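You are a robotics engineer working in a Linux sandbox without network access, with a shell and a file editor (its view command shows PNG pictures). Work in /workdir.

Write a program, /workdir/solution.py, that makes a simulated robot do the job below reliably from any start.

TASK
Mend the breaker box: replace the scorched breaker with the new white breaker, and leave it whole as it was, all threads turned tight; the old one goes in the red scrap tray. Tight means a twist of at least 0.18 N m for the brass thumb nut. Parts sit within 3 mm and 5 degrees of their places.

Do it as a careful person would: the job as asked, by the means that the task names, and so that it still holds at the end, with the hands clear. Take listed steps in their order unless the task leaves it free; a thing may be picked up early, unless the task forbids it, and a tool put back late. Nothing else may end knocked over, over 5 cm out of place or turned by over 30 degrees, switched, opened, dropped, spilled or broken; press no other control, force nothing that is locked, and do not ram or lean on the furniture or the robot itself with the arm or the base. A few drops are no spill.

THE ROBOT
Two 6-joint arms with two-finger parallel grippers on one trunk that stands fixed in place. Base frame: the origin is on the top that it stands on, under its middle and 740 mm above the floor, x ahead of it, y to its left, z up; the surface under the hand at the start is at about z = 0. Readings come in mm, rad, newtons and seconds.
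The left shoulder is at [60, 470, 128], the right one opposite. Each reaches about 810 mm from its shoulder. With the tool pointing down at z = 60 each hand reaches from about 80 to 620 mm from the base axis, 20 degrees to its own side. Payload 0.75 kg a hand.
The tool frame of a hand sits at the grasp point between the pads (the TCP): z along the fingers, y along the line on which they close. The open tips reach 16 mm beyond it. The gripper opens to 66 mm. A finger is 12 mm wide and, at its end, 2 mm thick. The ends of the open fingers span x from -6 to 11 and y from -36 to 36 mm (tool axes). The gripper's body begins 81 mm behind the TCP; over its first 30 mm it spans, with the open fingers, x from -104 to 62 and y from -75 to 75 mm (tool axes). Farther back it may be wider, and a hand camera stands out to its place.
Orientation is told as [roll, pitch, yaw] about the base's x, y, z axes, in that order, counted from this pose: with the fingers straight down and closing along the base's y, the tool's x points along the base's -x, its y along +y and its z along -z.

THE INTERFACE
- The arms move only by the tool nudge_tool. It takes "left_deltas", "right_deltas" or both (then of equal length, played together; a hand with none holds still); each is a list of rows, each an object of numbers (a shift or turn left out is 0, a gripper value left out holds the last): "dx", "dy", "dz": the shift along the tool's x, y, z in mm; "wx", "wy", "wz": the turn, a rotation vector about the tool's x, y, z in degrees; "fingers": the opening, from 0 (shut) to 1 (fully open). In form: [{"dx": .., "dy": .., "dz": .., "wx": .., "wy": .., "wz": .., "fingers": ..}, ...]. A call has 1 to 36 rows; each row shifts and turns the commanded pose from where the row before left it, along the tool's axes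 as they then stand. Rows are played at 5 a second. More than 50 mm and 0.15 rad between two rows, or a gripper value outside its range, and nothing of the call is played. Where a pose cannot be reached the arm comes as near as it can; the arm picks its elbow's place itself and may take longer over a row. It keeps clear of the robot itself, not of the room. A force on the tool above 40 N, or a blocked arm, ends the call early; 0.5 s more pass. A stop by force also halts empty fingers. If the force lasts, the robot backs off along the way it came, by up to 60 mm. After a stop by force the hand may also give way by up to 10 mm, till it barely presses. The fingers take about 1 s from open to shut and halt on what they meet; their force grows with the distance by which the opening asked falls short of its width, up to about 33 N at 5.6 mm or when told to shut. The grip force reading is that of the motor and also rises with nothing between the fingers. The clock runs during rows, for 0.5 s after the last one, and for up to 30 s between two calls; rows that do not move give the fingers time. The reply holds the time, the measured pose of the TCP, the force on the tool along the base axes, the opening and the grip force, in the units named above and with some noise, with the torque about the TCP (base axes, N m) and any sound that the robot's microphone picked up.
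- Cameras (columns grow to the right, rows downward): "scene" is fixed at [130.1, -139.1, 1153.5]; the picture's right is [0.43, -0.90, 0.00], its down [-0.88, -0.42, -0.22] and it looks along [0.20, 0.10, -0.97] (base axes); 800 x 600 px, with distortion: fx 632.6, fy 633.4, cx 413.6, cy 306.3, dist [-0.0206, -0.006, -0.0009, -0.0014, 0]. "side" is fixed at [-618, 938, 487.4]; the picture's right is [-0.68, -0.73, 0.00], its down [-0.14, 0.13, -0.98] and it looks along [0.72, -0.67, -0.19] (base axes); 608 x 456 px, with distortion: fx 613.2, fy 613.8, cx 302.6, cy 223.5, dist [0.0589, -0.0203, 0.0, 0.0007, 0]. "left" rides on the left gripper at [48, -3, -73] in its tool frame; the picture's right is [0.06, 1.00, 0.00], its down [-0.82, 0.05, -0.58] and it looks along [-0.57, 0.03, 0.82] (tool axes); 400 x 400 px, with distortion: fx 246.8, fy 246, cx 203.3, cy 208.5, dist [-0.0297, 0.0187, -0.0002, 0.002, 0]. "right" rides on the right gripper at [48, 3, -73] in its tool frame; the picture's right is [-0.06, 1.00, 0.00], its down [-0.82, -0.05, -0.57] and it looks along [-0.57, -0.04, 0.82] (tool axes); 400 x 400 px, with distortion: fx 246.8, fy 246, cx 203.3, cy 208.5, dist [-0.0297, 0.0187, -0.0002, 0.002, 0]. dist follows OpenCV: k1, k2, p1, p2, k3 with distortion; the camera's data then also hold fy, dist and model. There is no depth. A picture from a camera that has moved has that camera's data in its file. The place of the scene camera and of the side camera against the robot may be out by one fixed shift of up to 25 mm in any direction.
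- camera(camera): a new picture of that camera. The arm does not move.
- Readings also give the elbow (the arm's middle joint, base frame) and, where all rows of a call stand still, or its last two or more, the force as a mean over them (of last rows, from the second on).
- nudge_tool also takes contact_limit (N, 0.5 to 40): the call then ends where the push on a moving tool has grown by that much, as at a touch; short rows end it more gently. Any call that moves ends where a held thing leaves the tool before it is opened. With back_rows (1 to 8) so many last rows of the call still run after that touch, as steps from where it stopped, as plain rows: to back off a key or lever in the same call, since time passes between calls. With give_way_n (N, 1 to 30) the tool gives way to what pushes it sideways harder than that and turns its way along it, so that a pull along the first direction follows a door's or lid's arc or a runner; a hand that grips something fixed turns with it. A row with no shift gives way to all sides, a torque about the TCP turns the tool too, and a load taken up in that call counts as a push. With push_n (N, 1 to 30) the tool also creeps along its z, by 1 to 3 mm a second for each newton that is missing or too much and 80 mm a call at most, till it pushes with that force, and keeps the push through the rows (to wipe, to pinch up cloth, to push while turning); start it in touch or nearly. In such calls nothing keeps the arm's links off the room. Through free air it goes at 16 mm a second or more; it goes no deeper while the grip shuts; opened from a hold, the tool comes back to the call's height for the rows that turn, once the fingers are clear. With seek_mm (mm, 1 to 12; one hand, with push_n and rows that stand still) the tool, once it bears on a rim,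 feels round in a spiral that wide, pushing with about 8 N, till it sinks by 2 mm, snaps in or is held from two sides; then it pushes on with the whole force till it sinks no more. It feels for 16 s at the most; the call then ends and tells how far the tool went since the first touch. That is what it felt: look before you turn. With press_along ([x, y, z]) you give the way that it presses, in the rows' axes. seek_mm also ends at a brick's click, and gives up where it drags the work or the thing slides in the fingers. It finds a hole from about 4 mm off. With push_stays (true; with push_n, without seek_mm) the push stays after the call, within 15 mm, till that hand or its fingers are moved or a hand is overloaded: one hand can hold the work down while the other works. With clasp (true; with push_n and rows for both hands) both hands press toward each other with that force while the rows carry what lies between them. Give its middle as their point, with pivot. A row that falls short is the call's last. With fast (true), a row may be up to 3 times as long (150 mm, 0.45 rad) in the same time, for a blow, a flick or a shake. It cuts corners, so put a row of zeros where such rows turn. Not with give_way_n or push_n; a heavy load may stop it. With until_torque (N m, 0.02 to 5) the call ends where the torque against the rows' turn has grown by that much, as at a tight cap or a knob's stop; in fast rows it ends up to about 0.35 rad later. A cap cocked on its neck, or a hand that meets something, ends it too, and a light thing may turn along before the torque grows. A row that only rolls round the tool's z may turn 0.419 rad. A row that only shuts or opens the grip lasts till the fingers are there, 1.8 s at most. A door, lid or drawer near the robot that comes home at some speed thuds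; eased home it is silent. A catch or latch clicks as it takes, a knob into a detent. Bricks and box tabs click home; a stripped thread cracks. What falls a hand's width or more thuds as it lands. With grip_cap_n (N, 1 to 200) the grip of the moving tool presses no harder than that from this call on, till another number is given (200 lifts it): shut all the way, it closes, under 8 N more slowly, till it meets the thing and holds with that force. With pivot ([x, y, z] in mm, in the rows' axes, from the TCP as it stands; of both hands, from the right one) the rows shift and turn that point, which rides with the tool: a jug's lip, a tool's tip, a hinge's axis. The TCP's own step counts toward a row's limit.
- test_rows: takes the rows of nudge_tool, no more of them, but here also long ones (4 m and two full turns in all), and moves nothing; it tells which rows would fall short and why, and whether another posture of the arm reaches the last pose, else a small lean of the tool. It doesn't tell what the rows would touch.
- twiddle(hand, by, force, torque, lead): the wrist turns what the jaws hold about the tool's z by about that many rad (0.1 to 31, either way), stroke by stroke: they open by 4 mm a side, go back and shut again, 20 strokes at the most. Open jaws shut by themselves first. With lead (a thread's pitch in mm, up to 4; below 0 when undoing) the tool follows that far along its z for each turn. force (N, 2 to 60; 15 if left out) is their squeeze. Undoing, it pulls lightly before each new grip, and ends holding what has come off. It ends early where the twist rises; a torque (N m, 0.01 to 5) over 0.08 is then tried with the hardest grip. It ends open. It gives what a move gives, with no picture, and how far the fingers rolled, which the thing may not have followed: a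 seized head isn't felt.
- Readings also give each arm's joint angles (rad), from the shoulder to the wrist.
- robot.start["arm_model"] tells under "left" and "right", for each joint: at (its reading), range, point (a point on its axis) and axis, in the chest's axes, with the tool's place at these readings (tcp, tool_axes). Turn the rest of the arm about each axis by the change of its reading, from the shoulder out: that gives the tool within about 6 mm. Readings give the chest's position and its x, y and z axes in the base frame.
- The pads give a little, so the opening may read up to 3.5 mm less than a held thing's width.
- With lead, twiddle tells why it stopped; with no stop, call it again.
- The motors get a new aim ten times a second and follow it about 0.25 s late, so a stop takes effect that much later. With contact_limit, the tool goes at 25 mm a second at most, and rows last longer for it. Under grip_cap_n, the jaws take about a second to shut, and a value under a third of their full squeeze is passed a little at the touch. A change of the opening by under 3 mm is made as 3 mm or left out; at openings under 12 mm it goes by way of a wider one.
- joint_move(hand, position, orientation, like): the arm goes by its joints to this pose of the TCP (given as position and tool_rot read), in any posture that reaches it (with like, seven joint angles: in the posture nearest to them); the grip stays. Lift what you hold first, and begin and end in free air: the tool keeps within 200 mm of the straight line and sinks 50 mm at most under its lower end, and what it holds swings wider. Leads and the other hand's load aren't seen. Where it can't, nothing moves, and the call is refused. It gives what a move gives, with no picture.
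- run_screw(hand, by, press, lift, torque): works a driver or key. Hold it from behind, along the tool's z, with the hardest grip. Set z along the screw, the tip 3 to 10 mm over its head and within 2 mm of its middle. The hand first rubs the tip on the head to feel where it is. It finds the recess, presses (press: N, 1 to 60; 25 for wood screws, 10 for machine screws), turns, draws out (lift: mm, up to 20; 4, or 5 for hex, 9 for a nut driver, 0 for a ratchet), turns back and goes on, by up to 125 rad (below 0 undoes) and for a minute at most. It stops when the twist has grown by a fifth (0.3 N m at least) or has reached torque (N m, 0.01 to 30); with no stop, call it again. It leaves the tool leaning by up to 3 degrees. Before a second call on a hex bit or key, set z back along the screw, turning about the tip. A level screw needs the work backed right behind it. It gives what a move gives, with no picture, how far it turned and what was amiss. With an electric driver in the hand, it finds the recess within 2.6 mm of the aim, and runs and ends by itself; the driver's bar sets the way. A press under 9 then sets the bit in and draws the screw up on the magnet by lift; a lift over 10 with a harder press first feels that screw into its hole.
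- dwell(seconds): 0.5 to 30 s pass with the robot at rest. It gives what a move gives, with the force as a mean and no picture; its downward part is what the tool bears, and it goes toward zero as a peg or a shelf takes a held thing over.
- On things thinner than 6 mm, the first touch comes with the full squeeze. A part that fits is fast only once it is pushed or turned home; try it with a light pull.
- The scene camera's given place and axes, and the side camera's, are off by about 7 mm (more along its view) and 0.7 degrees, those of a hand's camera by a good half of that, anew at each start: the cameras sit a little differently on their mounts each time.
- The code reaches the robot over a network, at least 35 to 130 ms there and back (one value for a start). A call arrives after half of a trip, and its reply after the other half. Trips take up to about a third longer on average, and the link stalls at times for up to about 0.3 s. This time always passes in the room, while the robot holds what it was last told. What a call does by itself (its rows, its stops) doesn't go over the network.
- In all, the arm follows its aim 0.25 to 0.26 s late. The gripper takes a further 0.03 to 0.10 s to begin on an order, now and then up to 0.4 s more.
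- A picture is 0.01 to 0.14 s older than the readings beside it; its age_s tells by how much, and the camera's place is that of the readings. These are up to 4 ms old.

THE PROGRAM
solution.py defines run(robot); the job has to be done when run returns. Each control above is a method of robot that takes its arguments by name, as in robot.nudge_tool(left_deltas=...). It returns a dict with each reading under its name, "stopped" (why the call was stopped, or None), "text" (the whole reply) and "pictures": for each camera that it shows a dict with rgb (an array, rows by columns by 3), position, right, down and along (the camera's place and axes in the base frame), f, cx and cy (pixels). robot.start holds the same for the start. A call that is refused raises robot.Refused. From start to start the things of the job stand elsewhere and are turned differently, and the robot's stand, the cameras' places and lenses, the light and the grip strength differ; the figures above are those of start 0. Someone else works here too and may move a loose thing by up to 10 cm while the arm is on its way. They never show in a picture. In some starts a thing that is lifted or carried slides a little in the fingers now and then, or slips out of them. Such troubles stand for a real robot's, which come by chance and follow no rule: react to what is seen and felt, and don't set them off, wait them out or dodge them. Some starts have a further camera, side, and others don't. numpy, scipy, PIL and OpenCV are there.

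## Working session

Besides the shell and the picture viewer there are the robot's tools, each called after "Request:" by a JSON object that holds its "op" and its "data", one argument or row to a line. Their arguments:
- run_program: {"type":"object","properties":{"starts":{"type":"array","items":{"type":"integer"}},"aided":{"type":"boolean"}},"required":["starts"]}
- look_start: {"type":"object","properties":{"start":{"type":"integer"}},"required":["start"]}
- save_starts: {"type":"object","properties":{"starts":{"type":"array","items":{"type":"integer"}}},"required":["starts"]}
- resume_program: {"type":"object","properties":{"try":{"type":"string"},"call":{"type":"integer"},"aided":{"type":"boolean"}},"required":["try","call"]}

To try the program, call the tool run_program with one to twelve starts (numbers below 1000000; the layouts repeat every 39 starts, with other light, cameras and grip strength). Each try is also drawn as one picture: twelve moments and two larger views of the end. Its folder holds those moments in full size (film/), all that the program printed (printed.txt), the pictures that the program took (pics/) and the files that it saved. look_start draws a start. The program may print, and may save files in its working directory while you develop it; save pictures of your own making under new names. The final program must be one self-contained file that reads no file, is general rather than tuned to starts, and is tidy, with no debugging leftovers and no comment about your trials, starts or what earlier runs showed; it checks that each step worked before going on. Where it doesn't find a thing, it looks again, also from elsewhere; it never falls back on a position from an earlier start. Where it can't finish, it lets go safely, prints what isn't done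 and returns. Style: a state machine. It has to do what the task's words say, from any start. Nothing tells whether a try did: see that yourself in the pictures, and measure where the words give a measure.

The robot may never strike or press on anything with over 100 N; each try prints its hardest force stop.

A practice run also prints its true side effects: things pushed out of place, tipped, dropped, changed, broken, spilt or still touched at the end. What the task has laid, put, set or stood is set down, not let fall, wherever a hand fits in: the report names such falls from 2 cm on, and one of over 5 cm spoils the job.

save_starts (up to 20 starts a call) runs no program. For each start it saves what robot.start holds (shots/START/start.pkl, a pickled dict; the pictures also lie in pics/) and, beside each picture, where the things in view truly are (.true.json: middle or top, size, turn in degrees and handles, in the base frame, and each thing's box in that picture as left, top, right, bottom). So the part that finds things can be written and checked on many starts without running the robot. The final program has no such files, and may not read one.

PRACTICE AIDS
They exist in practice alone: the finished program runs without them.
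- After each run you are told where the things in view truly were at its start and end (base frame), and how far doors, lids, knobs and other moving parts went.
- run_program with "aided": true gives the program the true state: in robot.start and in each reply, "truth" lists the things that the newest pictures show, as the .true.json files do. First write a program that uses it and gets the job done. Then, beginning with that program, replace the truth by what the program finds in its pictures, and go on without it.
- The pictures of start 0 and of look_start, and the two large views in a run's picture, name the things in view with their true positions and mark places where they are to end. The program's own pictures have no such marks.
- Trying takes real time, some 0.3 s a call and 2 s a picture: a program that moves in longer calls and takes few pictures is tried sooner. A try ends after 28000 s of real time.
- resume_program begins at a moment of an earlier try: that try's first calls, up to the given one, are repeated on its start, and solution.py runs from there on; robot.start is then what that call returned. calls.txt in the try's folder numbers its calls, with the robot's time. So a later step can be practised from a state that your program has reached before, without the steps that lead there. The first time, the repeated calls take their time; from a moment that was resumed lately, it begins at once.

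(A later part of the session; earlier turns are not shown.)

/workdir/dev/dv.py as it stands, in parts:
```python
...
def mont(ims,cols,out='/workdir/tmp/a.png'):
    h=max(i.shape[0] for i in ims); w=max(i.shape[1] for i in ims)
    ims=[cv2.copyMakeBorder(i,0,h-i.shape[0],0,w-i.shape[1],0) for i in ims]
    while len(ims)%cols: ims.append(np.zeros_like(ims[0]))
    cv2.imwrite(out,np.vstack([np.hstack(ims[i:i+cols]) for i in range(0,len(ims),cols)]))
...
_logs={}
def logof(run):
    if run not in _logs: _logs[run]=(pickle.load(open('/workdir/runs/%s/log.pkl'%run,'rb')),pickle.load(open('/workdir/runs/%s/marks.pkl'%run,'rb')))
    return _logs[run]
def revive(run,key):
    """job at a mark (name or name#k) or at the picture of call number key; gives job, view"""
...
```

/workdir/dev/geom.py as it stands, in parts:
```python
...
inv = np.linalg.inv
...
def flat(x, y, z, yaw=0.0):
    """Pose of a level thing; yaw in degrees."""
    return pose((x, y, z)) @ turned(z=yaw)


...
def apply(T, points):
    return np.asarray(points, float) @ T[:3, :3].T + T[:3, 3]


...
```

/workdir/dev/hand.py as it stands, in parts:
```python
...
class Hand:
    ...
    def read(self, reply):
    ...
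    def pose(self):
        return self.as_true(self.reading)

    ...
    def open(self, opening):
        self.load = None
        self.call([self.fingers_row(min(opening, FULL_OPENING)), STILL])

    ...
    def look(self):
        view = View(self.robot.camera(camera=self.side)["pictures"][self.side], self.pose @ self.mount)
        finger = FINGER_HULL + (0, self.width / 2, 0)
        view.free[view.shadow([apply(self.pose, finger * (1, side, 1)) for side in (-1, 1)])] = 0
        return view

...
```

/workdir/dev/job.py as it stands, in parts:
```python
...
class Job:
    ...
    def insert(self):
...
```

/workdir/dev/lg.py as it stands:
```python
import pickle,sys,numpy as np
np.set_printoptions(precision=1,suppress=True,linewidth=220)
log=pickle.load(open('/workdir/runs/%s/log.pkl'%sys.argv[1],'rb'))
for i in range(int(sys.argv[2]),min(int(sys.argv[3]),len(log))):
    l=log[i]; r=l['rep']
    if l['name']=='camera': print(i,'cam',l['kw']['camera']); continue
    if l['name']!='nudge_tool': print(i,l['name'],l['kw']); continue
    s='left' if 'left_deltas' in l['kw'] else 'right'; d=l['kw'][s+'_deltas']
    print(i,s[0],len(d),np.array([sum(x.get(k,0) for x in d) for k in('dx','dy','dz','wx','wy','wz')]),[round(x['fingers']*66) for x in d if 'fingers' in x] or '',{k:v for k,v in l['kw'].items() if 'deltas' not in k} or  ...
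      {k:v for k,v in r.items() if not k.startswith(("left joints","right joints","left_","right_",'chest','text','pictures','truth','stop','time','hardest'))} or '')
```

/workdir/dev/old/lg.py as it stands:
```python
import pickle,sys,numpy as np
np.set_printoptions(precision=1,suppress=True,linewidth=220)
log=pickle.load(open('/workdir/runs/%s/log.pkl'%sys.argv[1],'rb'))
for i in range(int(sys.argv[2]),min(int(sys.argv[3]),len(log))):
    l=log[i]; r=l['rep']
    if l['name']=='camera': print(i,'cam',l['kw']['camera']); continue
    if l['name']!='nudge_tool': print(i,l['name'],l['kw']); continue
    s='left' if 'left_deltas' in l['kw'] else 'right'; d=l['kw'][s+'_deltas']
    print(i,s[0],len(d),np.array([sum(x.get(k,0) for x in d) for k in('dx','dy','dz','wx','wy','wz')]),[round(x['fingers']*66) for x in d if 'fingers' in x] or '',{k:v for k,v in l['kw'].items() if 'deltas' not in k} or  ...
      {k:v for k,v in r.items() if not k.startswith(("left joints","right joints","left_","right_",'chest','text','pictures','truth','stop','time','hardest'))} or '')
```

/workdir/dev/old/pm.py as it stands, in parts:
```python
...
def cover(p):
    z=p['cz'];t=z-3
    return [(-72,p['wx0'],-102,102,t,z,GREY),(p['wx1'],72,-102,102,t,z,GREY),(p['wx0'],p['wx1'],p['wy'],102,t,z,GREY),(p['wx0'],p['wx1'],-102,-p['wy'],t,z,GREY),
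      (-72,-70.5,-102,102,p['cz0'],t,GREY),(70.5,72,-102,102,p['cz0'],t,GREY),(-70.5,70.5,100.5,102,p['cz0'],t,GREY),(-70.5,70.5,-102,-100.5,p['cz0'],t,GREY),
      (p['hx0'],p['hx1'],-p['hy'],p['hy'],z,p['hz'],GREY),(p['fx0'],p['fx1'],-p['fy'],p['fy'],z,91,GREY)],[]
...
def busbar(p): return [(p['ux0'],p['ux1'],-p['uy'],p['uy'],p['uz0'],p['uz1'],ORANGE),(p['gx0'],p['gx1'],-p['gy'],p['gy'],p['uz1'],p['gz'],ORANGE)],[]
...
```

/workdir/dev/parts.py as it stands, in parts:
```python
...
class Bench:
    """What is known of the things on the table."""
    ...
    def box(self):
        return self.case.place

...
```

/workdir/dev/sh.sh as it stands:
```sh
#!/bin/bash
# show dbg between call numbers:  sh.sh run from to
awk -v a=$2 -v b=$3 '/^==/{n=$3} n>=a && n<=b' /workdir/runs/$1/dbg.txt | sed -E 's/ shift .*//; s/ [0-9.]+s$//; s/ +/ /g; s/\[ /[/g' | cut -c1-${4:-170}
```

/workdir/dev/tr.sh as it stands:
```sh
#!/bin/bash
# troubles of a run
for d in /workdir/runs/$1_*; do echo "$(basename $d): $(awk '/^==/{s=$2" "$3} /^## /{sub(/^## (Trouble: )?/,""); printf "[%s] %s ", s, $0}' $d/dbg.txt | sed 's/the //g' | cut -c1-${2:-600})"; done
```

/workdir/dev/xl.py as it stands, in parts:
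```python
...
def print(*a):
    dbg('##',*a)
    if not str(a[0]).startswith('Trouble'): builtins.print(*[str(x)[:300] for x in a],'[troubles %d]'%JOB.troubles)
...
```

```bash
cd /workdir; ls runs | tail -30; dev/tr.sh 022 900; echo; dev/sh.sh 022_s9 380 600 2>/dev/null | head -5; ls runs/022* -d
```

```text
019_start1
019_start3
019_start4
019_start5
019_start7
020_start1
021_start10
021_start11
021_start12
021_start13
021_start14
021_start15
021_start16
021_start33
021_start35
021_start38
021_start8
021_start9
022_start11
022_start12
022_start17
022_start18
022_start19
022_start2
022_start20
022_start21
022_start22
022_start23
022_start38
022_start9
022_start11: [insert:busbar 361] busbar does not go into its place. [insert:cover 463] right hand was stopped: stopped in row 5 (right hand): held thing left tool; commanded pose is now measured one. [report: 931] The breaker box is mended. 
022_start12: [insert:busbar 376] busbar does not go into its place. [report: 868] The breaker box is mended. 
022_start17: [insert:cover 439] right hand was stopped: stopped in row 6 (right hand): held thing left tool; commanded pose is now measured one. [insert:right 542] right hand was stopped: stopped in row 5 (right hand): held thing left tool; commanded pose is now measured one. [search:right 545] right thumb nut was not found. [search:right 594] right thumb nut was not found. [search:right 644] right thumb nut was not found. [search:right 691] right thumb nut was not found. [search:right 732] right thumb nut was not found. [take:right 800] right thumb nut is not where it was. [take:right 813] right thumb nut cannot be gripped as it lies. [take:right 821] right thumb nut cannot be gripped as it lies. [take:right 829] right thumb nut cannot be gripped as it lies. [take:right 837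] right thumb nut cannot be gripped as it lies. [take:right 845] right thumb nut cannot be gripped as it lies. [take:right 853] 
022_start18: [report: 815] The breaker box is mended. 
022_start19: [report: 867] The breaker box is mended. 
022_start2: [press_home:cover 446] cover does not go home. [press_home:cover 481] cover does not go home. [report: 924] The breaker box is mended. 
022_start20: [press_home:busbar 392] busbar does not go home. [press_home:busbar 425] busbar does not go home. [press_home:busbar 471] busbar does not go home. [insert:cover 614] cover does not go into its place. [insert:cover 648] cover does not go into its place. [press_home:cover 729] cover does not go home. [screw_down:right 827] hand has come off right thumb nut. [report: 1179] The breaker box is mended. 
022_start21: [take:left 666] left thumb nut is not where it was. [report: 864] The breaker box is mended. 
022_start22: [press_home:cover 520] cover is not home. [insert:cover 543] cover does not go into its place. [insert:left 867] left hand was stopped: stopped in row 5 (left hand): held thing left tool; commanded pose is now measured one. [take:left 876] left thumb nut cannot be gripped as it lies. [screw_down:left 969] hand has come off left thumb nut. [report: 1086] The breaker box is mended. 
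022_start23: [report: 844] The breaker box is mended. 
022_start38: [report: 838] The breaker box is mended. 
022_start9: [insert:cover 433] cover does not go into its place. [insert:cover 469] cover does not go into its place. [insert:cover 516] cover does not go into its place. [press_home:cover 587] cover does not go home. [park:cover 591] right hand cannot reach its goal. [park:cover 595] there is no room for cover. [park:cover 596] there is no room for cover. [park:cover 597] there is no room for cover. [park:cover 598] there is no room for cover. [park:cover 599] there is no room for cover. [park:cover 600] there is no room for cover. [park:cover 601] there is no room for cover. [park:cover 602] there is no room for cover. [park:cover 603] there is no room for cover. [park:cover 604] there is no room for cover. [park:cover 605] there is no room for cover. [park:cover 606] there is no room for cover. [park:cover 607] there is no room for cover. [park:cover 608] there is no room for cover. [park:cover 6

runs/022_start11
runs/022_start12
runs/022_start17
runs/022_start18
runs/022_start19
runs/022_start2
runs/022_start20
runs/022_start21
runs/022_start22
runs/022_start23
runs/022_start38
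runs/022_start9
```

```bash
cd /workdir; dev/sh.sh 022_start9 400 592 190
```

```text
== press_home:busbar 409 t 598.6
 push 10 d [0. -0.1 -0.1] F [-1.1 0.4 11.5] at [1. 1.9 0.8 3.5 -2.8 0.6]
 push 16 d [0.2 0. -0.2] F [-2.1 -0.9 18.7] at [1.3 2.1 0.6 3.8 -3.1 0.7]
 ! 412 {'heard': 'snap'}
 push 23 d [-0.3 -0.4 -1.7] F [-7.8 -8.7 25.5] at [1.2 1.8 -1.1 4.1 -3.3 1.1]
 push 1 d [0. 0.2 0. ] F [-5.8 -7.5 4.7] at [1. 1.7 -1.1 3.7 -3. 1.2]
 true [([349.0, -45.0, 70.0], -90.0, 0)]
== take:cover 416 t 611.3
 grip right lean 0 True open 23.0 tilt 1 yaw 91
 421 cover 0.71 194 [0.3 1.9 -1.7 0.5 0.1 -0.6]
 423 cover 0.71 120 [-0.2 -1.7 0. 0. 0.3 0.3]
 427 cover 0.64 90 [-0.4 -1.2 -0.1 0. 0.7 0.3]
== lift:cover 431 t 626.9
 433 cover 0.79 67 [0.9 0.1 0.3 2.4 0.1 0.2]
 true [([100.0, -191.0, 49.0], -90.0, 1)]
== insert:cover 433 t 628.9
 436 cover 0.71 61 [0.1 -0.6 -0.4 -0.2 0.3 -0.1]
 436 box 0.83 307 [-1.5 -0.2 2.5 0.2 0.7 0.9]
 438 cover 0.60 52 [-0.1 0.1 0.2 0.1 0.2 0.1]
 438 box 0.82 238 [0.6 -1.3 0.7 -0.2 -0.6 -0.4]
 443 cover 0.70 76 [-3. 0.8 3.8 -0.9 -0.8 -0.5]
 443 box 0.79 231 [0.2 0.4 -0.3 0. 0.1 -0. ]
 447 cover 0.59 80 [-4. 0.2 2.3 -1.1 -0.6 0.4]
 447 box 0.83 219 [0.1 -0.2 -0.4 -0.1 -0.1 -0.1]
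 452 cover 0.48 57 [0.4 0. -0.6 -0.4 -0.4 0.3]
 452 box 0.82 214 [0.3 0.1 -0.4 0. -0.3 -0.2]
 sink False 9 [0.2 0.5 27.8 0.2 -0. -0.1] [0.2 0.5 16.2 0. 0.1 0.1] [-1.6 -3. 10. ]
 ! 466 {'stopped': 'stopped in row 8 (right hand): it sank and bears again, or is held from two sides; the commanded pose is now the measured one', 'the right tool went since the first touch
 push 6 {'seek_mm': 2} d [-0.1 2.8 -6.5] F [0.5 2. 3.7] at [0.6 4.2 10.2 1. -0.4 -0. ]
 sink False 1 [0.6 4.2 10.2 1. -0.4 -0. ] [0.2 2.6 10.1 0.7 -1.1 0.2] [5.4 13.7 10.3]
## Trouble: the cover does not go into its place.
 true [([321.0, -51.0, 106.0], -90.0, 2)]
== recover:cover 468 t 672.8
 true [([320.0, -52.0, 104.0], -90.0, 2)]
== insert:cover 469 t 674.1
 472 cover 0.49 57 [-4.1 -0.1 -5. 2.5 3.2 -0.7]
 472 box 0.87 270 [-1.5 0.2 0.6 0.1 0.5 0.7]
 474 cover 0.49 57 [1.3 -0. -0. -0.1 -0.4 0.1]
 474 box 0.79 221 [2.3 -0.1 -0.1 -0.2 -0.5 -0.8]
 477 cover 0.60 59 [3.2 0. -0.2 -0.3 -0.9 0. ]
 477 box 0.79 222 [0.4 0.1 -0.1 -0. -0.2 -0.2]
 482 cover 0.60 62 [0.1 -0. 0.3 -1.3 -0.2 -0.4]
 482 box 0.76 171 [0.5 -0.2 -0.8 -0.7 -0.2 -0.2]
 settle 10 [0. 0.5 1.7 -0.3 -0.1 0. ]
 493 cover 0.65 63 [-0. 0. -0.6 1.3 0.4 0.5]
 493 box 0.77 161 [-0.3 0.2 -1.3 -0.6 0.1 0.1]
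 settle 12 [0.1 1.1 3.9 -0.4 -0.1 -0.2]
 sink False 7 [-0.1 -1.1 24.1 0.4 0. 0.2] [1.7 2.6 18.2 0.6 -0.3 0.2] [1.8 4.2 8.8]
 ! 513 {'the right tool went since the first touch': [-0.2, 0.0, -6.3]}
 push 6 {'seek_mm': 2} d [-0.2 -0.2 -6.2] F [-6.2 -7.4 7.5] at [0.4 2.4 11. -0.3 0.8 1.2]
 sink False 1 [0.4 2.4 11. -0.3 0.8 1.2] [2.5 4.2 11.4 0.2 0.5 0.4] [-5.2 -5. 12.2]
## Trouble: the cover does not go into its place.
 true [([332.0, -43.0, 104.0], -89.0, 3)]
== recover:cover 515 t 732.6
 true [([342.0, -41.0, 102.0], -89.0, 2)]
== insert:cover 516 t 733.9
 519 cover 0.66 65 [0.7 -0. -1.9 0.7 2.9 0.3]
 519 box 0.87 324 [-1.2 -0. 2.4 1.4 0.5 0.8]
 521 cover 0.63 61 [0.9 -0. -0.1 0.1 -0.2 0.1]
 521 box 0.78 227 [0.4 -0.2 0.4 -0.1 0. -0.4]
 524 cover 0.64 61 [0.3 0. 0.2 -0.4 -0.2 -0. ]
 524 box 0.75 211 [0.1 -0.2 0.7 0. -0. -0.1]
 528 cover 0.61 59 [-0.8 0.1 0.5 -1.7 -0. -0.6]
 528 box 0.77 163 [0.1 -0.1 -1.3 -0.6 -0.2 -0.1]
 settle 9 [-0.5 -0.6 0.6 0.1 0. -0.1]
 538 cover 0.66 66 [-0.7 -0.1 -0.1 0.5 0.3 0.3]
 538 box 0.78 160 [0.3 0.2 -2.3 -0.8 -0.1 -0.1]
 sink False 4 [-0.5 -0. 27.9 0.5 0.1 -0.1] [0.5 0.8 19.9 0.1 -0.6 0.2] [-5. -9.4 8.8]
 ! 547 {'the right tool went since the first touch': [-1.2, 1.2, -6.1]}
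 push 6 {'seek_mm': 2} d [-1.2 1.2 -6.4] F [2.9 11.9 11.1] at [-0.9 6. 13.7 0.6 -0.7 4.4]
 sink False 2 [-0.9 6. 13.7 0.6 -0.7 4.4] [-2.5 2.1 11.3 0.4 -0.5 4. ] [2.2 12.5 15.1]
## Trouble: the cover does not go into its place.
 true [([327.0, -57.0, 104.0], -87.0, 1)]
== recover:cover 550 t 776.7
 true [([329.0, -60.0, 132.0], -81.0, 1)]
== insert:cover 552 t 779.7
 555 cover 0.62 61 [0. -0.6 -2. -0.8 2.8 -0. ]
 555 box 0.83 298 [2.2 -0.5 3.3 1.5 -1. -0.2]
 557 cover 0.57 57 [0.5 -0.1 -0.3 -0.2 -0. 0.2]
 557 box 0.77 196 [-1.8 0.5 -0.5 -0.5 0.6 -0.1]
 560 cover 0.67 76 [4.7 -0. -0.9 -0.1 -1.2 0.2]
 560 box 0.78 215 [0. 0.2 -0.4 -0. 0.1 -0. ]
 565 cover 0.67 74 [0.8 -0. -0.3 -0.2 -0.2 0.1]
 565 box 0.81 183 [-0.8 -0.5 0.9 0.4 0.3 0.2]
 settle 9 [0.3 -0.6 -2.5 0.7 0.1 0.4]
 575 cover 0.68 76 [-0.1 0. 0.1 -1. -0.1 -0.1]
 575 box 0.78 167 [-0.5 -0.1 -0.4 -0. 0. 0.1]
 settle 7 [-0.5 -0.6 -2.8 0.4 -0.2 0.4]
 sink True 5 [0.5 0.6 30.8 -0.4 0.2 -0.4] [-0.2 -1.5 2.6 -0.7 0. 0.1] [-4.8 -9.9 8.5]
 true [([319.0, -44.0, 69.0], -90.0, 1)]
== press_home:cover 587 t 810.3
 push 4 {'rows': 12} d [0. 0.1 -0.3] F [-3.9 -7.5 8.6] at [-0.2 -1.5 2.3 -0.7 0. 0. ]
 589 cover 0.64 66 [0.2 0.6 -1.1 0.2 0.2 -0. ]
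 589 box 0.64 71 [0.9 1.2 -2.1 -0.5 0.6 -0.2]
## Trouble: the cover does not go home.
 true [([319.0, -44.0, 69.0], -90.0, 1)]
== recover:cover 589 t 813.3
 true [([319.0, -45.0, 100.0], -90.0, 1)]
== park:cover 591 t 817.2
 spot [100. -190. 0.] tilt 0 hand 7
 594 cover 0.59 63 [-0.4 0.2 0.7 0.4 -0.3 -0.9]
 594 box 0.87 26 [-4.3 1.3 -0.7 0.7 -0.8 0.5]
## Trouble: the right hand cannot reach its goal.
 true [([115.0, -211.0, 150.0], -90.0, 0)]
```

```bash
cd /workdir; cat > tmp/o.py <<'E'
import sys; sys.path.insert(0,'/workdir/dev')
from dv import *
run=sys.argv[1]; sc=float(os.environ.get('SC',1.3)); cols=int(os.environ.get('COLS',3))
mont([(raw if os.environ.get('RAW') else overlay)(run,int(k),sc) for k in sys.argv[2:]],cols)
E
python3 tmp/o.py 022_start9 433 438 443 447 452 575
```

```text
(no output)
```

View /workdir/tmp/a.png

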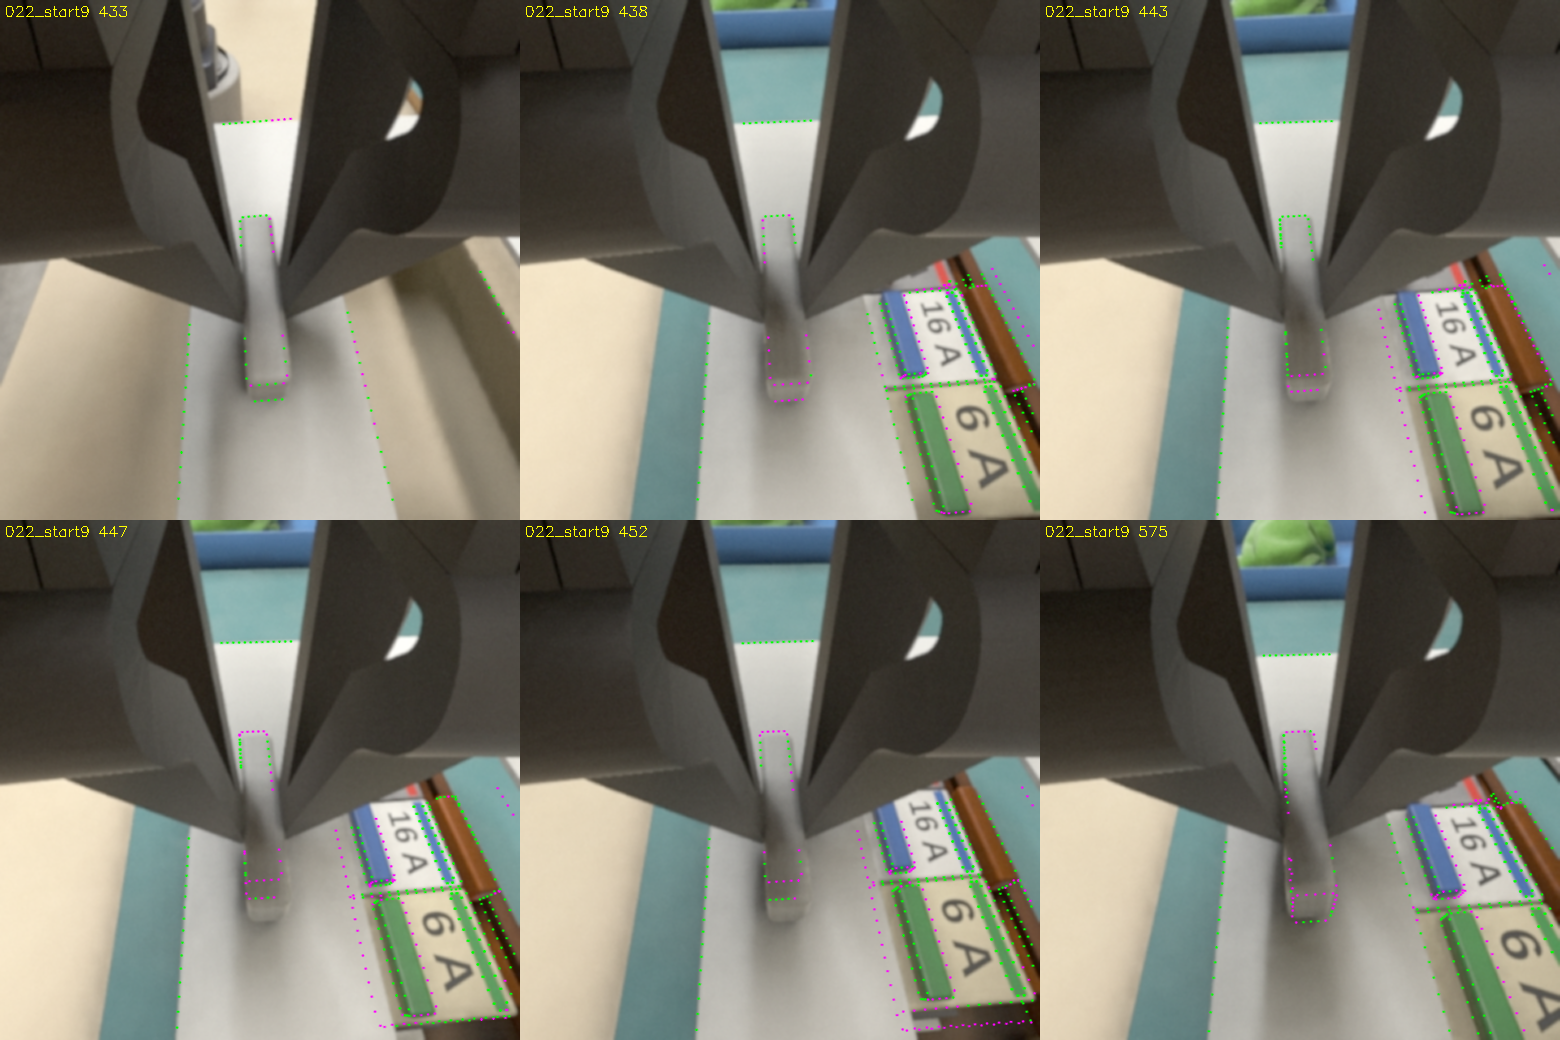

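```bash
cd /workdir; cat tmp/s1.py; cat tmp/t1.py | head -60
```

```text
exec(open('/workdir/dev/dv.py').read())
TRUE={'cover':'grey breaker cover','busbar':'orange busbar','scorched breaker':'scorched breaker','new breaker':'new white breaker','left thumb nut':'brass thumb nut','right thumb nut':'brass thumb nut'}
B=Bench(); by={p.name:p for p in B.parts}
for run in sys.argv[1:]:
    log,marks=logof(run); cur=None; out=[]
    for i,l in enumerate(log):
        if 'snap' not in l: continue
        side=l['kw']['camera']; h=pickle.loads(l['snap'])[1][side]
        if h['load'] is None: cur=None; continue
        T=pose(h['reading'][:3,3]+h['shift'],h['tilt']@h['reading'][:3,:3]); p=by[h['load']]
        t=[x for x in l['rep'].get('truth',[]) if x['name']==TRUE[h['load']]]
        if not t: continue
        t=min(t,key=lambda x:np.linalg.norm(np.array(x['centre'])-T[:3,3]))
        mine=T@h['grasp']; d=apply(inv(T),t['centre'])-apply(h['grasp'],p.middle)
        if cur!=h['load']: cur=h['load']; out.append([cur.split()[0]])
        out[-1].append((i,d[2],t['tilt'],tilt_of(mine),apply(inv(T),t['centre'])[2]))
    for o in out:
        a=np.array(o[1:])
        if np.abs(a[:,1]).max()>4.5 or np.abs(a[:,2]-a[:,3]).max()>5 or np.ptp(a[:,4])>5:
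            print(run[4:],o[0],' '.join('%d:%.0f/%d/%d'%(x[0],x[4],x[2],x[3]) for x in a[:9]))
exec(open('/workdir/dev/dv.py').read())
def held(run,n):
    j,v=revive(run,n); h=j.hand; h.upright=h.grasp[:3,2]; g=h.grasp.copy(); t0=time.time(); h.load.misses=min(h.load.misses,1); j.follow_load(v); print(run,n,h.load.name,tw(h.grasp@inv(g)),'%.1fs'%(time.time()-t0))
    return draw(v,h.carried,1.2,txt='%s %d'%(run,n),others=j.bench.scene())
ims=[held(*a) for a in (('021_start12',250),('021_start38',254),('020_start1',337),('021_start9',219),('021_start9',330),('021_start15',223),('021_start15',482),('021_start11',558))]
mont(ims,4)
for run,key,name in (('021_start8','search:busbar','busbar'),('021_start9','search:busbar','busbar'),('021_start13','search:busbar','busbar'),('021_start14','search:busbar','busbar'),('021_start16','search:busbar','busbar'),('021_start11','search:cover','cover')):
    log,marks=logof(run); n0=[m for m in marks if m[0]==key][0][1]; n=next(i for i in range(n0,n0+9) if 'snap' in log[i])
    j,v=revive(run,n); v=j.look(wide=True); p=getattr(j.bench,name); T=j.bench.box@p.home; p.last_seen=pose(p.last_seen-apply(T,p.middle))@T
    t0=time.time(); f=j.bench.detect(v,p); print(run,n,'%.2f %d merit %.2f'%(f.share,f.count,merit(f)),tw(inv(T)@f.pose),'%.1fs'%(time.time()-t0))
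```

```bash
cd /workdir; cat > tmp/c1.py <<'E'
exec(open('/workdir/dev/dv.py').read())
log,marks=logof('022_start9')
for i in (443,):
    for x in log[i]['rep']['truth']: print(x)
for x in log[0]['rep']['truth']: print({k:v for k,v in x.items() if k in('name','centre','yaw','size')})
B=Bench(); print(B.cover.middle,B.busbar.middle,B.new.middle)
E
python3 tmp/c1.py
```

```text
{'name': 'grey breaker cover', 'centre': [319.0, -44.0, 105.0], 'size': [204.0, 144.0, 48.0], 'yaw': -90.0, 'tilt': 1, 'foot_top_z': [78.0, 132.0]}
{'name': 'grey main switch', 'centre': [318.0, -9.0, 57.0], 'size': [35.0, 80.0, 73.0], 'yaw': -90.0, 'tilt': 0, 'foot_top_z': [20.0, 93.0]}
{'name': 'new white breaker', 'centre': [318.0, -45.0, 57.0], 'size': [35.0, 80.0, 73.0], 'yaw': -90.0, 'tilt': 0, 'foot_top_z': [20.0, 93.0]}
{'name': 'cream lighting breaker', 'centre': [318.0, -81.0, 57.0], 'size': [35.0, 80.0, 73.0], 'yaw': -90.0, 'tilt': 0, 'foot_top_z': [20.0, 93.0]}
{'name': 'orange busbar', 'centre': [349.0, -45.0, 70.0], 'size': [106.0, 13.0, 28.0], 'yaw': -90.0, 'tilt': 0, 'foot_top_z': [56.0, 84.0]}
{'name': 'brass thumb nut', 'centre': [322.0, 103.0, 20.0], 'size': [26.0, 25.0, 16.0], 'yaw': 25.0, 'tilt': 0, 'foot_top_z': [12.0, 28.0]}
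{'name': 'brass thumb nut', 'centre': [323.0, -193.0, 20.0], 'size': [26.0, 25.0, 16.0], 'yaw': 2.0, 'tilt': 0, 'foot_top_z': [12.0, 28.0]}
{'name': 'scorched breaker', 'centre': [430.0, -365.0, 53.0], 'size': [35.0, 80.0, 73.0], 'yaw': -90.0, 'tilt': 0, 'foot_top_z': [16.0, 89.0]}
{'name': 'red scrap tray inside', 'top': [428.0, -365.0, 16.0], 'size': [120.0, 120.0], 'yaw': -90.0}
{'name': 'wooden breaker case', 'centre': [318.0, -45.0, 51.0], 'size': [200.0, 140.0, 78.0], 'yaw': -90.0, 'tilt': 0, 'foot_top_z': [12.0, 90.0]}
{'name': 'teal kit board', 'centre': [358.0, -45.0, 19.0], 'size': [800.0, 330.0, 38.0], 'yaw': -90.0, 'tilt': 0, 'foot_top_z': [0.0, 38.0]}
{'name': 'green t-shirt', 'centre': [276.0, 507.0, 29.0], 'corners': [[187.0, 427.0, 16.0], [288.0, 396.0, 20.0], [382.0, 613.0, 8.0], [254.0, 632.0, 21.0]], 'top_z': 88.0, 'own_corners': [[191.0, 506.0, 6.0], [274.0, 474.0, 18.0], [254.0, 607.0, 5.0], [261.0, 433.0, 5.0]], 'lies_open': 0.19, 'neck': [343.0, 594.0, 7.0]}
{'name': 'blue wash tub', 'centre': [404.0, 510.0, 25.0], 'size': [290.0, 450.0, 50.0], 'yaw': -90.0, 'tilt': 0, 'foot_top_z': [0.0, 50.0]}
{'name': 'grey t-shirt', 'centre': [496.0, 507.0, 29.0], 'corners': [[407.0, 427.0, 16.0], [508.0, 396.0, 20.0], [602.0, 613.0, 8.0], [474.0, 632.0, 21.0]], 'top_z': 88.0, 'own_corners': [[411.0, 506.0, 6.0], [494.0, 474.0, 18.0], [474.0, 607.0, 5.0], [481.0, 433.0, 5.0]], 'lies_open': 0.19, 'neck': [563.0, 594.0, 7.0]}
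{'name': 'red scrap tray', 'centre': [428.0, -365.0, 30.0], 'size': [130.0, 130.0, 35.0], 'yaw': -90.0, 'tilt': 0, 'foot_top_z': [12.0, 47.0]}
{'name': 'fuse board leaflet', 'centre': [636.0, 120.0, 133.0], 'size': [420.0, 193.0, 265.0], 'yaw': -90.0, 'tilt': 0, 'foot_top_z': [0.0, 265.0]}
{'name': 'grey breaker cover', 'centre': [318.0, -45.0, 67.0], 'size': [204.0, 144.0, 48.0], 'yaw': -90.0}
{'name': 'grey main switch', 'centre': [318.0, -9.0, 57.0], 'size': [35.0, 80.0, 73.0], 'yaw': -90.0}
{'name': 'new white breaker', 'centre': [343.0, -245.0, 49.0], 'size': [35.0, 80.0, 73.0], 'yaw': 81.0}
{'name': 'cream lighting breaker', 'centre': [318.0, -81.0, 57.0], 'size': [35.0, 80.0, 73.0], 'yaw': -90.0}
{'name': 'orange busbar', 'centre': [349.0, -45.0, 70.0], 'size': [106.0, 13.0, 28.0], 'yaw': -90.0}
{'name': 'brass thumb nut', 'centre': [318.0, 36.0, 81.0], 'size': [26.0, 25.0, 16.0], 'yaw': -90.0}
{'name': 'brass thumb nut', 'centre': [318.0, -126.0, 81.0], 'size': [26.0, 25.0, 16.0], 'yaw': -90.0}
{'name': 'scorched breaker', 'centre': [318.0, -45.0, 57.0], 'size': [35.0, 80.0, 73.0], 'yaw': -90.0}
{'name': 'red scrap tray inside', 'size': [120.0, 120.0], 'yaw': -90.0}
{'name': 'blue wash tub', 'centre': [404.0, 510.0, 25.0], 'size': [290.0, 450.0, 50.0], 'yaw': -90.0}
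{'name': 'grey t-shirt', 'centre': [496.0, 507.0, 29.0]}
{'name': 'green t-shirt', 'centre': [276.0, 507.0, 29.0]}
{'name': 'red scrap tray', 'centre': [428.0, -365.0, 30.0], 'size': [130.0, 130.0, 35.0], 'yaw': -90.0}
{'name': 'wooden breaker case', 'centre': [318.0, -45.0, 51.0], 'size': [200.0, 140.0, 78.0], 'yaw': -90.0}
{'name': 'breaker box leaflet', 'centre': [636.0, -320.0, 133.0], 'size': [420.0, 193.0, 265.0], 'yaw': -90.0}
{'name': 'teal kit board', 'centre': [358.0, -45.0, 19.0], 'size': [800.0, 330.0, 38.0], 'yaw': -90.0}
[ 0.  0. 24.] [ 0.5  0.  13.7] [ 0.   0.  36.3]
```

```bash
cd /workdir; cat > tmp/c2.py <<'E'
# error of held part (my estimate in box frame vs truth), with the grasp as at the NEXT snapshot (after the look)
exec(open('/workdir/dev/dv.py').read())
TRUE={'cover':'grey breaker cover','busbar':'orange busbar','scorched breaker':'scorched breaker','new breaker':'new white breaker','left thumb nut':'brass thumb nut','right thumb nut':'brass thumb nut'}
name=sys.argv[1]
for run in sys.argv[2:]:
    log,marks=logof(run); out=[]
    for i,l in enumerate(log):
        if 'snap' not in l: continue
        side=l['kw']['camera']; th,hs,*_=pickle.loads(l['snap']); h=hs[side]
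        if h['load']!=name: continue
        st=[m for m in marks if m[1]<i][-1][0]
        if not st.startswith(('insert','press')): continue
        tr={x['name']:x for x in l['rep'].get('truth',[])}
        if TRUE[name] not in tr or 'wooden breaker case' not in tr: continue
        j,v=revive(run,i)
        try: j.look(wide=True)
        except Trouble: continue
        h=j.hand; mine=inv(j.bench.box)@h.pose@h.grasp
        c=tr['wooden breaker case']; t=tr[TRUE[name]]
        true=apply(inv(flat(*c['centre'][:2],0,c['yaw']+90)),t['centre'])
        e=apply(mine,h.load.middle)-true
        out.append('%d:(%.0f %.0f %.0f)'%(i,*e))
    print(run[4:],' '.join(out).replace('-0 ','0 ').replace('-0)','0)'),flush=True)
E
time python3 tmp/c2.py cover $(cd runs; ls -d 022*)
```

```text
start11 492:(1 1 -1) 494:(1 1 0) 499:(1 1 0) 502:(0 1 -2) 508:(0 1 -2) 522:(1 1 0)
start12 467:(1 -5 -3) 469:(0 0 0) 473:(0 -1 0) 476:(-1 1 -1) 479:(0 0 0) 501:(-1 0 0)
start17 488:(-1 0 0) 490:(-1 0 -4) 493:(-1 1 1) 496:(-1 0 0) 504:(-1 1 1) 522:(-1 0 1)
start18 422:(-1 0 1) 424:(-1 1 1) 427:(0 1 0) 429:(0 1 1) 433:(0 1 2) 454:(1 0 -1)
start19 455:(0 0 -1) 457:(0 0 1) 461:(0 0 0) 464:(0 0 0) 475:(1 0 -1) 497:(0 0 -1)
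start2 428:(1 1 0) 430:(0 0 0) 434:(0 0 0) 436:(0 0 0) 441:(0 0 0) 448:(0 0 0) 453:(0 0 -1) 455:(0 -1 0) 458:(0 0 0) 460:(1 0 0) 467:(0 0 2) 483:(0 1 1) 488:(1 0 0) 490:(0 0 0) 494:(1 0 -1) 499:(0 0 -1) 502:(0 0 0) 515:(1 -1 0)
start20 617:(1 -1 1) 619:(-1 -1 0) 623:(0 -1 0) 625:(1 -1 0) 630:(1 -1 2) 652:(0 -2 -1) 654:(1 -1 0) 658:(0 -1 0) 666:(-1 -1 0) 671:(0 -2 0) 698:(0 -1 1) 700:(0 -2 0) 704:(0 -2 1) 706:(0 -2 1) 712:(0 -2 0) 731:(-1 -3 0) 736:(0 -1 4) 738:(1 -1 -1) 743:(0 -1 1) 747:(0 -2 0) 755:(0 -1 1) 762:(0 -2 0)
start21 441:(0 -2 -2) 443:(-1 0 1) 448:(0 0 1) 450:(-1 -2 0) 457:(-1 -2 0) 474:(0 -1 0)
start22 491:(0 0 1) 493:(-1 0 1) 497:(-1 0 0) 502:(-1 0 0) 508:(-1 0 1) 522:(-1 -2 2) 546:(0 0 1) 548:(-1 0 1) 552:(0 0 1) 556:(-1 0 1) 565:(0 0 3) 591:(0 -3 2) 593:(-1 -2 1) 595:(-1 -2 1) 598:(0 -2 0) 605:(-1 -2 0) 628:(0 -2 0)
start23 430:(0 1 0) 432:(1 1 0) 437:(1 1 0) 441:(0 1 -1) 449:(1 2 0) 466:(1 1 -1)
start38 430:(1 -1 0) 432:(0 0 0) 435:(0 0 0) 437:(0 0 -2) 445:(-1 0 0) 464:(0 0 1)
start9 436:(0 -1 0) 438:(0 -1 1) 443:(-2 3 -4) 447:(-2 7 -7) 452:(-1 6 -5) 472:(-1 9 0) 474:(-1 8 1) 477:(0 6 0) 482:(0 6 -1) 493:(0 6 0) 519:(-1 4 1) 521:(0 3 2) 524:(-1 3 2) 528:(-1 4 -1) 538:(0 5 -2) 555:(0 5 1) 557:(-1 4 1) 560:(0 -1 1) 565:(0 -3 1) 575:(-1 -2 0) 589:(-2 -3 1)
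real	1m50.375s
user	1m47.231s
sys	0m3.033s
```

```bash
cd /workdir; dev/sh.sh 022_start2 425 520 190 | grep -v '^ [0-9]* \(cover\|box\)' ; echo; dev/sh.sh 022_start22 488 630 190 | grep -v '^ [0-9]* \(box\)'; python3 dev/lg.py 022_start2 441 450
```

```text
== insert:cover 425 t 593.4
 sink False 4 [0.3 -0. 29.1 0.2 0.1 -0.3] [1. 2.4 19.3 0.1 -0.7 -0.1] [2.2 8.1 8.3]
 ! 446 {'stopped': 'stopped in row 8 (right hand): it sank and bears again, or is held from two sides; the commanded pose is now the measured one', 'the right tool went since the first touch
 push 6 {'seek_mm': 2} d [-0.8 -0.8 -15.9] F [-1.4 -3.7 -1.7] at [0.2 0.6 3.5 -0.3 -0.7 -0.8]
 sink True 0 [0.2 0.6 3.5 -0.3 -0.7 -0.8] [0.2 0.6 3.5 -0.3 -0.7 -0.8] [-1.4 -3.7 -1.7]
 true [([318.0, -45.0, 72.0], -91.0, 2)]
== press_home:cover 446 t 621.1
 push 4 {'rows': 12} d [-0.2 0. -1.6] F [-1.3 -3.9 7.4] at [-0. 0.6 1.9 -0.3 -0.7 -0.8]
## Trouble: the cover does not go home.
 true [([318.0, -45.0, 70.0], -91.0, 2)]
== recover:cover 448 t 624.1
 true [([317.0, -46.0, 99.0], -90.0, 2)]
== insert:cover 450 t 627.4
 settle 6 [0.4 0.5 0. 0.2 -0.7 0.1]
 settle 6 [0.2 0.2 0.3 -0.5 0. -0.4]
 sink True 8 [-0.2 -0.2 27.7 0.5 -0. 0.4] [-0. 0.1 5. -0.4 0.3 -0.3] [-1.7 -1.8 4.6]
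 true [([318.0, -45.0, 70.0], -90.0, 2)]
== press_home:cover 481 t 651.2
 push 4 {'rows': 12} d [-0.2 0.4 -2.2] F [-1.8 -0.9 7.6] at [-0.2 0.5 2.8 -0.4 0.3 -0.3]
## Trouble: the cover does not go home.
 true [([318.0, -45.0, 69.0], -90.0, 1)]
== recover:cover 483 t 654.1
 true [([319.0, -44.0, 94.0], -90.0, 1)]
== insert:cover 485 t 658.2
 settle 6 [0.3 -0.2 0.1 -0.6 -0.1 0.2]
 sink True 5 [-0.3 0.2 27.9 0.6 0.1 -0.2] [0.1 -0.2 1.6 -0.8 0.5 -0.2] [-2.3 -3. 2.9]
 true [([318.0, -45.0, 69.0], -90.0, 1)]
== press_home:cover 513 t 679.8
 push 4 {'rows': 12} d [0.2 0.3 -1.9] F [-2. -3.4 7.1] at [0.3 0.1 -0.4 -0.6 0.5 -0.3]
 true [([318.0, -44.0, 67.0], -90.0, 0)]
== take:right 519 t 686.9
 grip right lean 0 True open 38.5 tilt 0 yaw 90
 523 left thumb nut 0.81 64 [0.4 1.3 0.4 0.2 0.1 0. ]
 525 left thumb nut 0.70 55 [0.5 0.4 -0.3 -0.1 -0.2 -0. ]
 530 left thumb nut 0.63 50 [0.5 -0.3 -0.3 -0.2 0.2 0. ]

== insert:cover 488 t 739.0
 491 cover 0.68 65 [0.1 -0.3 -0.3 1.5 0.1 -0. ]
 493 cover 0.79 92 [-0.2 -0. 0.2 0.1 0. -0.5]
 497 cover 0.66 77 [-0.2 0. 0.1 0.8 0.1 0.2]
 502 cover 0.77 89 [0.1 -0.1 -0. 0.2 0. -0.1]
 508 cover 0.72 74 [-0.7 -0. -0. 1.2 0.3 0.5]
 sink True 7 [0.1 0.2 27.2 0. -0.1 -0.3] [-0.2 -0.7 4.9 -1. 0.5 0. ] [-5.7 -8.3 0.1]
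 true [([318.0, -46.0, 70.0], -90.0, 2)]
== press_home:cover 520 t 770.3
 push 4 {'rows': 12} d [-0.1 1.1 -4.2] F [-2.1 -1.9 4.9] at [-0.1 0.6 0.8 -0.7 0.4 -0. ]
 522 cover 0.77 75 [2.1 0.3 -2.1 0.8 -0.1 -0.2]
 526 cover 0.69 116 [-1.8 -1.2 -0.7 0.5 3.3 0. ]
## Trouble: the cover is not home.
 true [([319.0, -44.0, 67.0], -90.0, 0)]
== recover:cover 526 t 778.9
 true [([319.0, -44.0, 67.0], -90.0, 0)]
== take:cover 529 t 784.6
 grip right lean 0 True open 23.0 tilt 4 yaw 91
 533 cover 0.86 204 [3.3 3.5 -1.7 0.8 -4.1 0.1]
 535 cover 0.85 112 [-1. -0.3 0.5 -0.5 1.2 -0.1]
 538 cover 0.69 76 [0.8 0.4 0.2 -0.1 -0.9 -0.1]
== lift:cover 541 t 796.9
 543 cover 0.69 83 [-0.7 0.2 -0. 0.8 0.5 0. ]
 true [([319.0, -43.0, 94.0], -91.0, 1)]
== insert:cover 543 t 799.0
 546 cover 0.58 62 [1. -0.1 -0.4 0.6 0.4 0. ]
 548 cover 0.68 77 [0.9 0.1 0.1 0.1 0. -0.3]
 552 cover 0.65 73 [0. -0. -0. 0.1 -0. 0. ]
 556 cover 0.68 77 [0. 0. 0. 0.1 -0. 0. ]
 settle 8 [0. -0.8 0.9 -0.4 0.6 0.4]
 565 cover 0.78 73 [0. 0.2 0. 2. 0.1 0.5]
 settle 11 [0.5 -0.2 -1.3 0.8 -0.9 -0.3]
 sink False 5 [-0.5 0.2 29.3 -0.7 0.9 0.3] [1.5 1.8 22. 1.2 -0.5 -0.2] [4.2 8.7 8.5]
 ! 582 {'stopped': 'stopped in row 8 (right hand): it sank and bears again, or is held from two sides; the commanded pose is now the measured one', 'the right tool went since the first touch
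 push 6 {'seek_mm': 2} d [0.2 1.5 -5.1] F [-1.3 -1.6 3.4] at [2. 5.9 17.1 3.3 -0.8 0.7]
 sink False 3 [2. 5.9 17.1 3.3 -0.8 0.7] [-0.3 0. 14.2 0.5 -0.9 0.3] [1.7 8.7 10.5]
## Trouble: the cover does not go into its place.
 true [([320.0, -50.0, 98.0], -90.0, 6)]
== recover:cover 586 t 849.5
 true [([317.0, -54.0, 125.0], -91.0, 6)]
== insert:cover 588 t 852.6
 591 cover 0.64 63 [1.3 -0.7 -1.7 -1.1 5. -0.1]
 593 cover 0.69 82 [0.4 0. 0.1 -2.1 -0.3 -0.5]
 595 cover 0.63 72 [-0. -0.1 -0. 0.8 0.1 0.4]
 598 cover 0.73 85 [0.1 -0. -0. -0.6 -0.1 -0.1]
 settle 6 [-0.3 0.6 -0.7 0.2 -0. 0. ]
 605 cover 0.74 86 [-0. -0. -0. 0. 0. 0.1]
 settle 8 [-0.4 -0.2 -0.3 -0. 0.3 0.4]
 sink True 13 [0.4 0.2 28.3 0. -0.3 -0.4] [-1.3 -2. 0.4 -0.7 0.6 0. ] [-5.8 -11.2 2.6]
 true [([318.0, -44.0, 67.0], -90.0, 0)]
== press_home:cover 626 t 886.2
 push 4 {'rows': 12} d [0.5 0.3 0. ] F [-6.1 -11.4 7.3] at [-0.8 -1.9 0.4 -0.7 0.6 -0.1]
 628 cover 0.70 72 [-0.2 -0.1 0.6 0.8 -1.6 0.5]
 632 cover 0.83 134 [0. 0.7 -0.5 0.4 1. 0.5]
 true [([318.0, -44.0, 67.0], -91.0, 0)]
441 cam right
442 r 1 [-0.1 -0.2  3.6 -0.2  0.4 -0.7]   -> [264.5, -40.3, 125.5] [ 0.9 -1.1 92.2] F [-1.6, -5.5, -2.5] tz -0.02 w 9.1 608.5  
443 r 1 [ 1.  -1.3  5.2  0.4  0.1 -0. ]   -> [265.8, -39.5, 120.8] [ 0.5 -1.3 92.4] F [1.4, 3.0, 1.9] tz -0.04 w 9.1 609.3  
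444 r 1 [ 0.4 -0.1  3.1  0.1 -0.   0.8]   -> [265.8, -38.9, 119.3] [ 0.1 -1.3 92.3] F [2.8, 6.2, 6.3] tz 0.03 w 9.1 610.1  
445 r 1 [ 1.4 -0.9  1.   0.3  0.4 -0.1]   -> [265.7, -38.8, 118.8] [ 0.  -1.3 92.2] F [2.2, 8.1, 8.3] tz 0.01 w 9.1 610.8  
446 r 8 [0. 0. 0. 0. 0. 0.]  {'push_n': 6, 'press_along': [0.0024987707799496587, 0.030952582908761225, 0.9995177305860388], 'seek_mm': 2} -> [264.9, -39.6, 102.9] [ 0.  -0.9 91.5] F [-1.4, -3.7, -1.7] tz 0.0 w 9.1 621.1 stopped in row 8 (right hand): it sank and bears again, or is held from two sides; the commanded pose is now the measured one {'the right tool went since the first touch': [-0.9, -0.7, -15.9]}
447 r 12 [0. 0. 0. 0. 0. 0.]  {'push_n': 4, 'press_along': [-0.004125007890216435, 0.03119621370222116, 0.9995047676527365]} -> [264.7, -39.6, 101.3] [ 0.  -0.9 91.5] F [-1.3, -3.9, 7.4] tz 0.03 w 9.1 624.1  
448 cam right
449 r 4 [-0.4  0.1 -7.  -0.   0.   0. ]   -> [264.7, -40.1, 102.0] [ 0.1 -0.7 91.7] F [-2.9, -5.3, -1.1] tz 0.02 w 9.1 625.8  
```

```bash
cd /workdir; cat > tmp/c3.py <<'E'
# dataset of held episodes
exec(open('/workdir/dev/dv.py').read())
TRUE={'cover':'grey breaker cover','busbar':'orange busbar','scorched breaker':'scorched breaker','new breaker':'new white breaker','left thumb nut':'brass thumb nut','right thumb nut':'brass thumb nut'}
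for run in sys.argv[1:]:
    log,marks=logof(run); eps=[]
    lifts=[m for m in marks if m[0].startswith('lift')]
    for m in lifts:
        th,hs,d,side,part=pickle.loads(m[2]); h=hs[side]
        nxt=[k for k in marks if k[1]>m[1] and k[0].startswith(('take','search','screw','unscrew','end','fasten'))][0][1]
        ep=dict(run=run,part=part,side=side,grasp0=h['grasp'],grip=h['grip'],looks=[]); ins=False
        for i in range(m[1],min(nxt+1,len(log))):
            l=log[i]
            if 'snap' not in l: continue
            hh=pickle.loads(l['snap'])[1][side]
            if hh['load']!=part or l['kw']['camera']!=side: continue
            st=[k for k in marks if k[1]<i][-1][0]
            ep['looks'].append(dict(i=i,state=st.split(':')[0]))
        if not any(k['state']=='insert' for k in ep['looks']): continue
        for k in ep['looks']:
            i=k['i']; j,v=revive(run,i); H=j.hand; k['misses']=H.load.misses; k['pose0']=H.pose.copy(); c0=H.shift.copy()
            try: j.look(wide=True)
            except Trouble: pass
            k['pose']=H.pose.copy(); k['grasp']=H.grasp.copy(); k['true']=None
            tr=log[i]['rep'].get('truth',[]); c=[x for x in tr if x['name']=='wooden breaker case']; t=[x for x in tr if x['name']==TRUE[part]]
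            if c and t and k['state'] in('insert','press_home') and (H.shift!=c0).any():
                t=min(t,key=lambda x:np.linalg.norm(np.array(x['centre'])-H.pose[:3,3])); c=c[0]
                k['true']=apply(inv(H.pose)@j.bench.box@inv(flat(*c['centre'][:2],0,c['yaw']+90)),t['centre']); k['tilt']=t['tilt']; k['yaw']=t['yaw']-c['yaw']
        eps.append(ep)
    pickle.dump(eps,open('/workdir/tmp/eps_%s.pkl'%run,'wb')); _logs.clear(); print(run,len(eps),flush=True)
E
cd runs; R=($(ls -d 022*)); cd ..; (OMP_NUM_THREADS=1 python3 tmp/c3.py ${R[@]:0:6} &  OMP_NUM_THREADS=1 python3 tmp/c3.py ${R[@]:6} ; wait) 2>&1 | tail -20
```

```text
022_start11 5
022_start12 5
022_start20 5
022_start17 3
022_start21 5
022_start18 5
022_start19 5
022_start22 6
022_start2 5
022_start23 5
022_start38 5
022_start9 3
```

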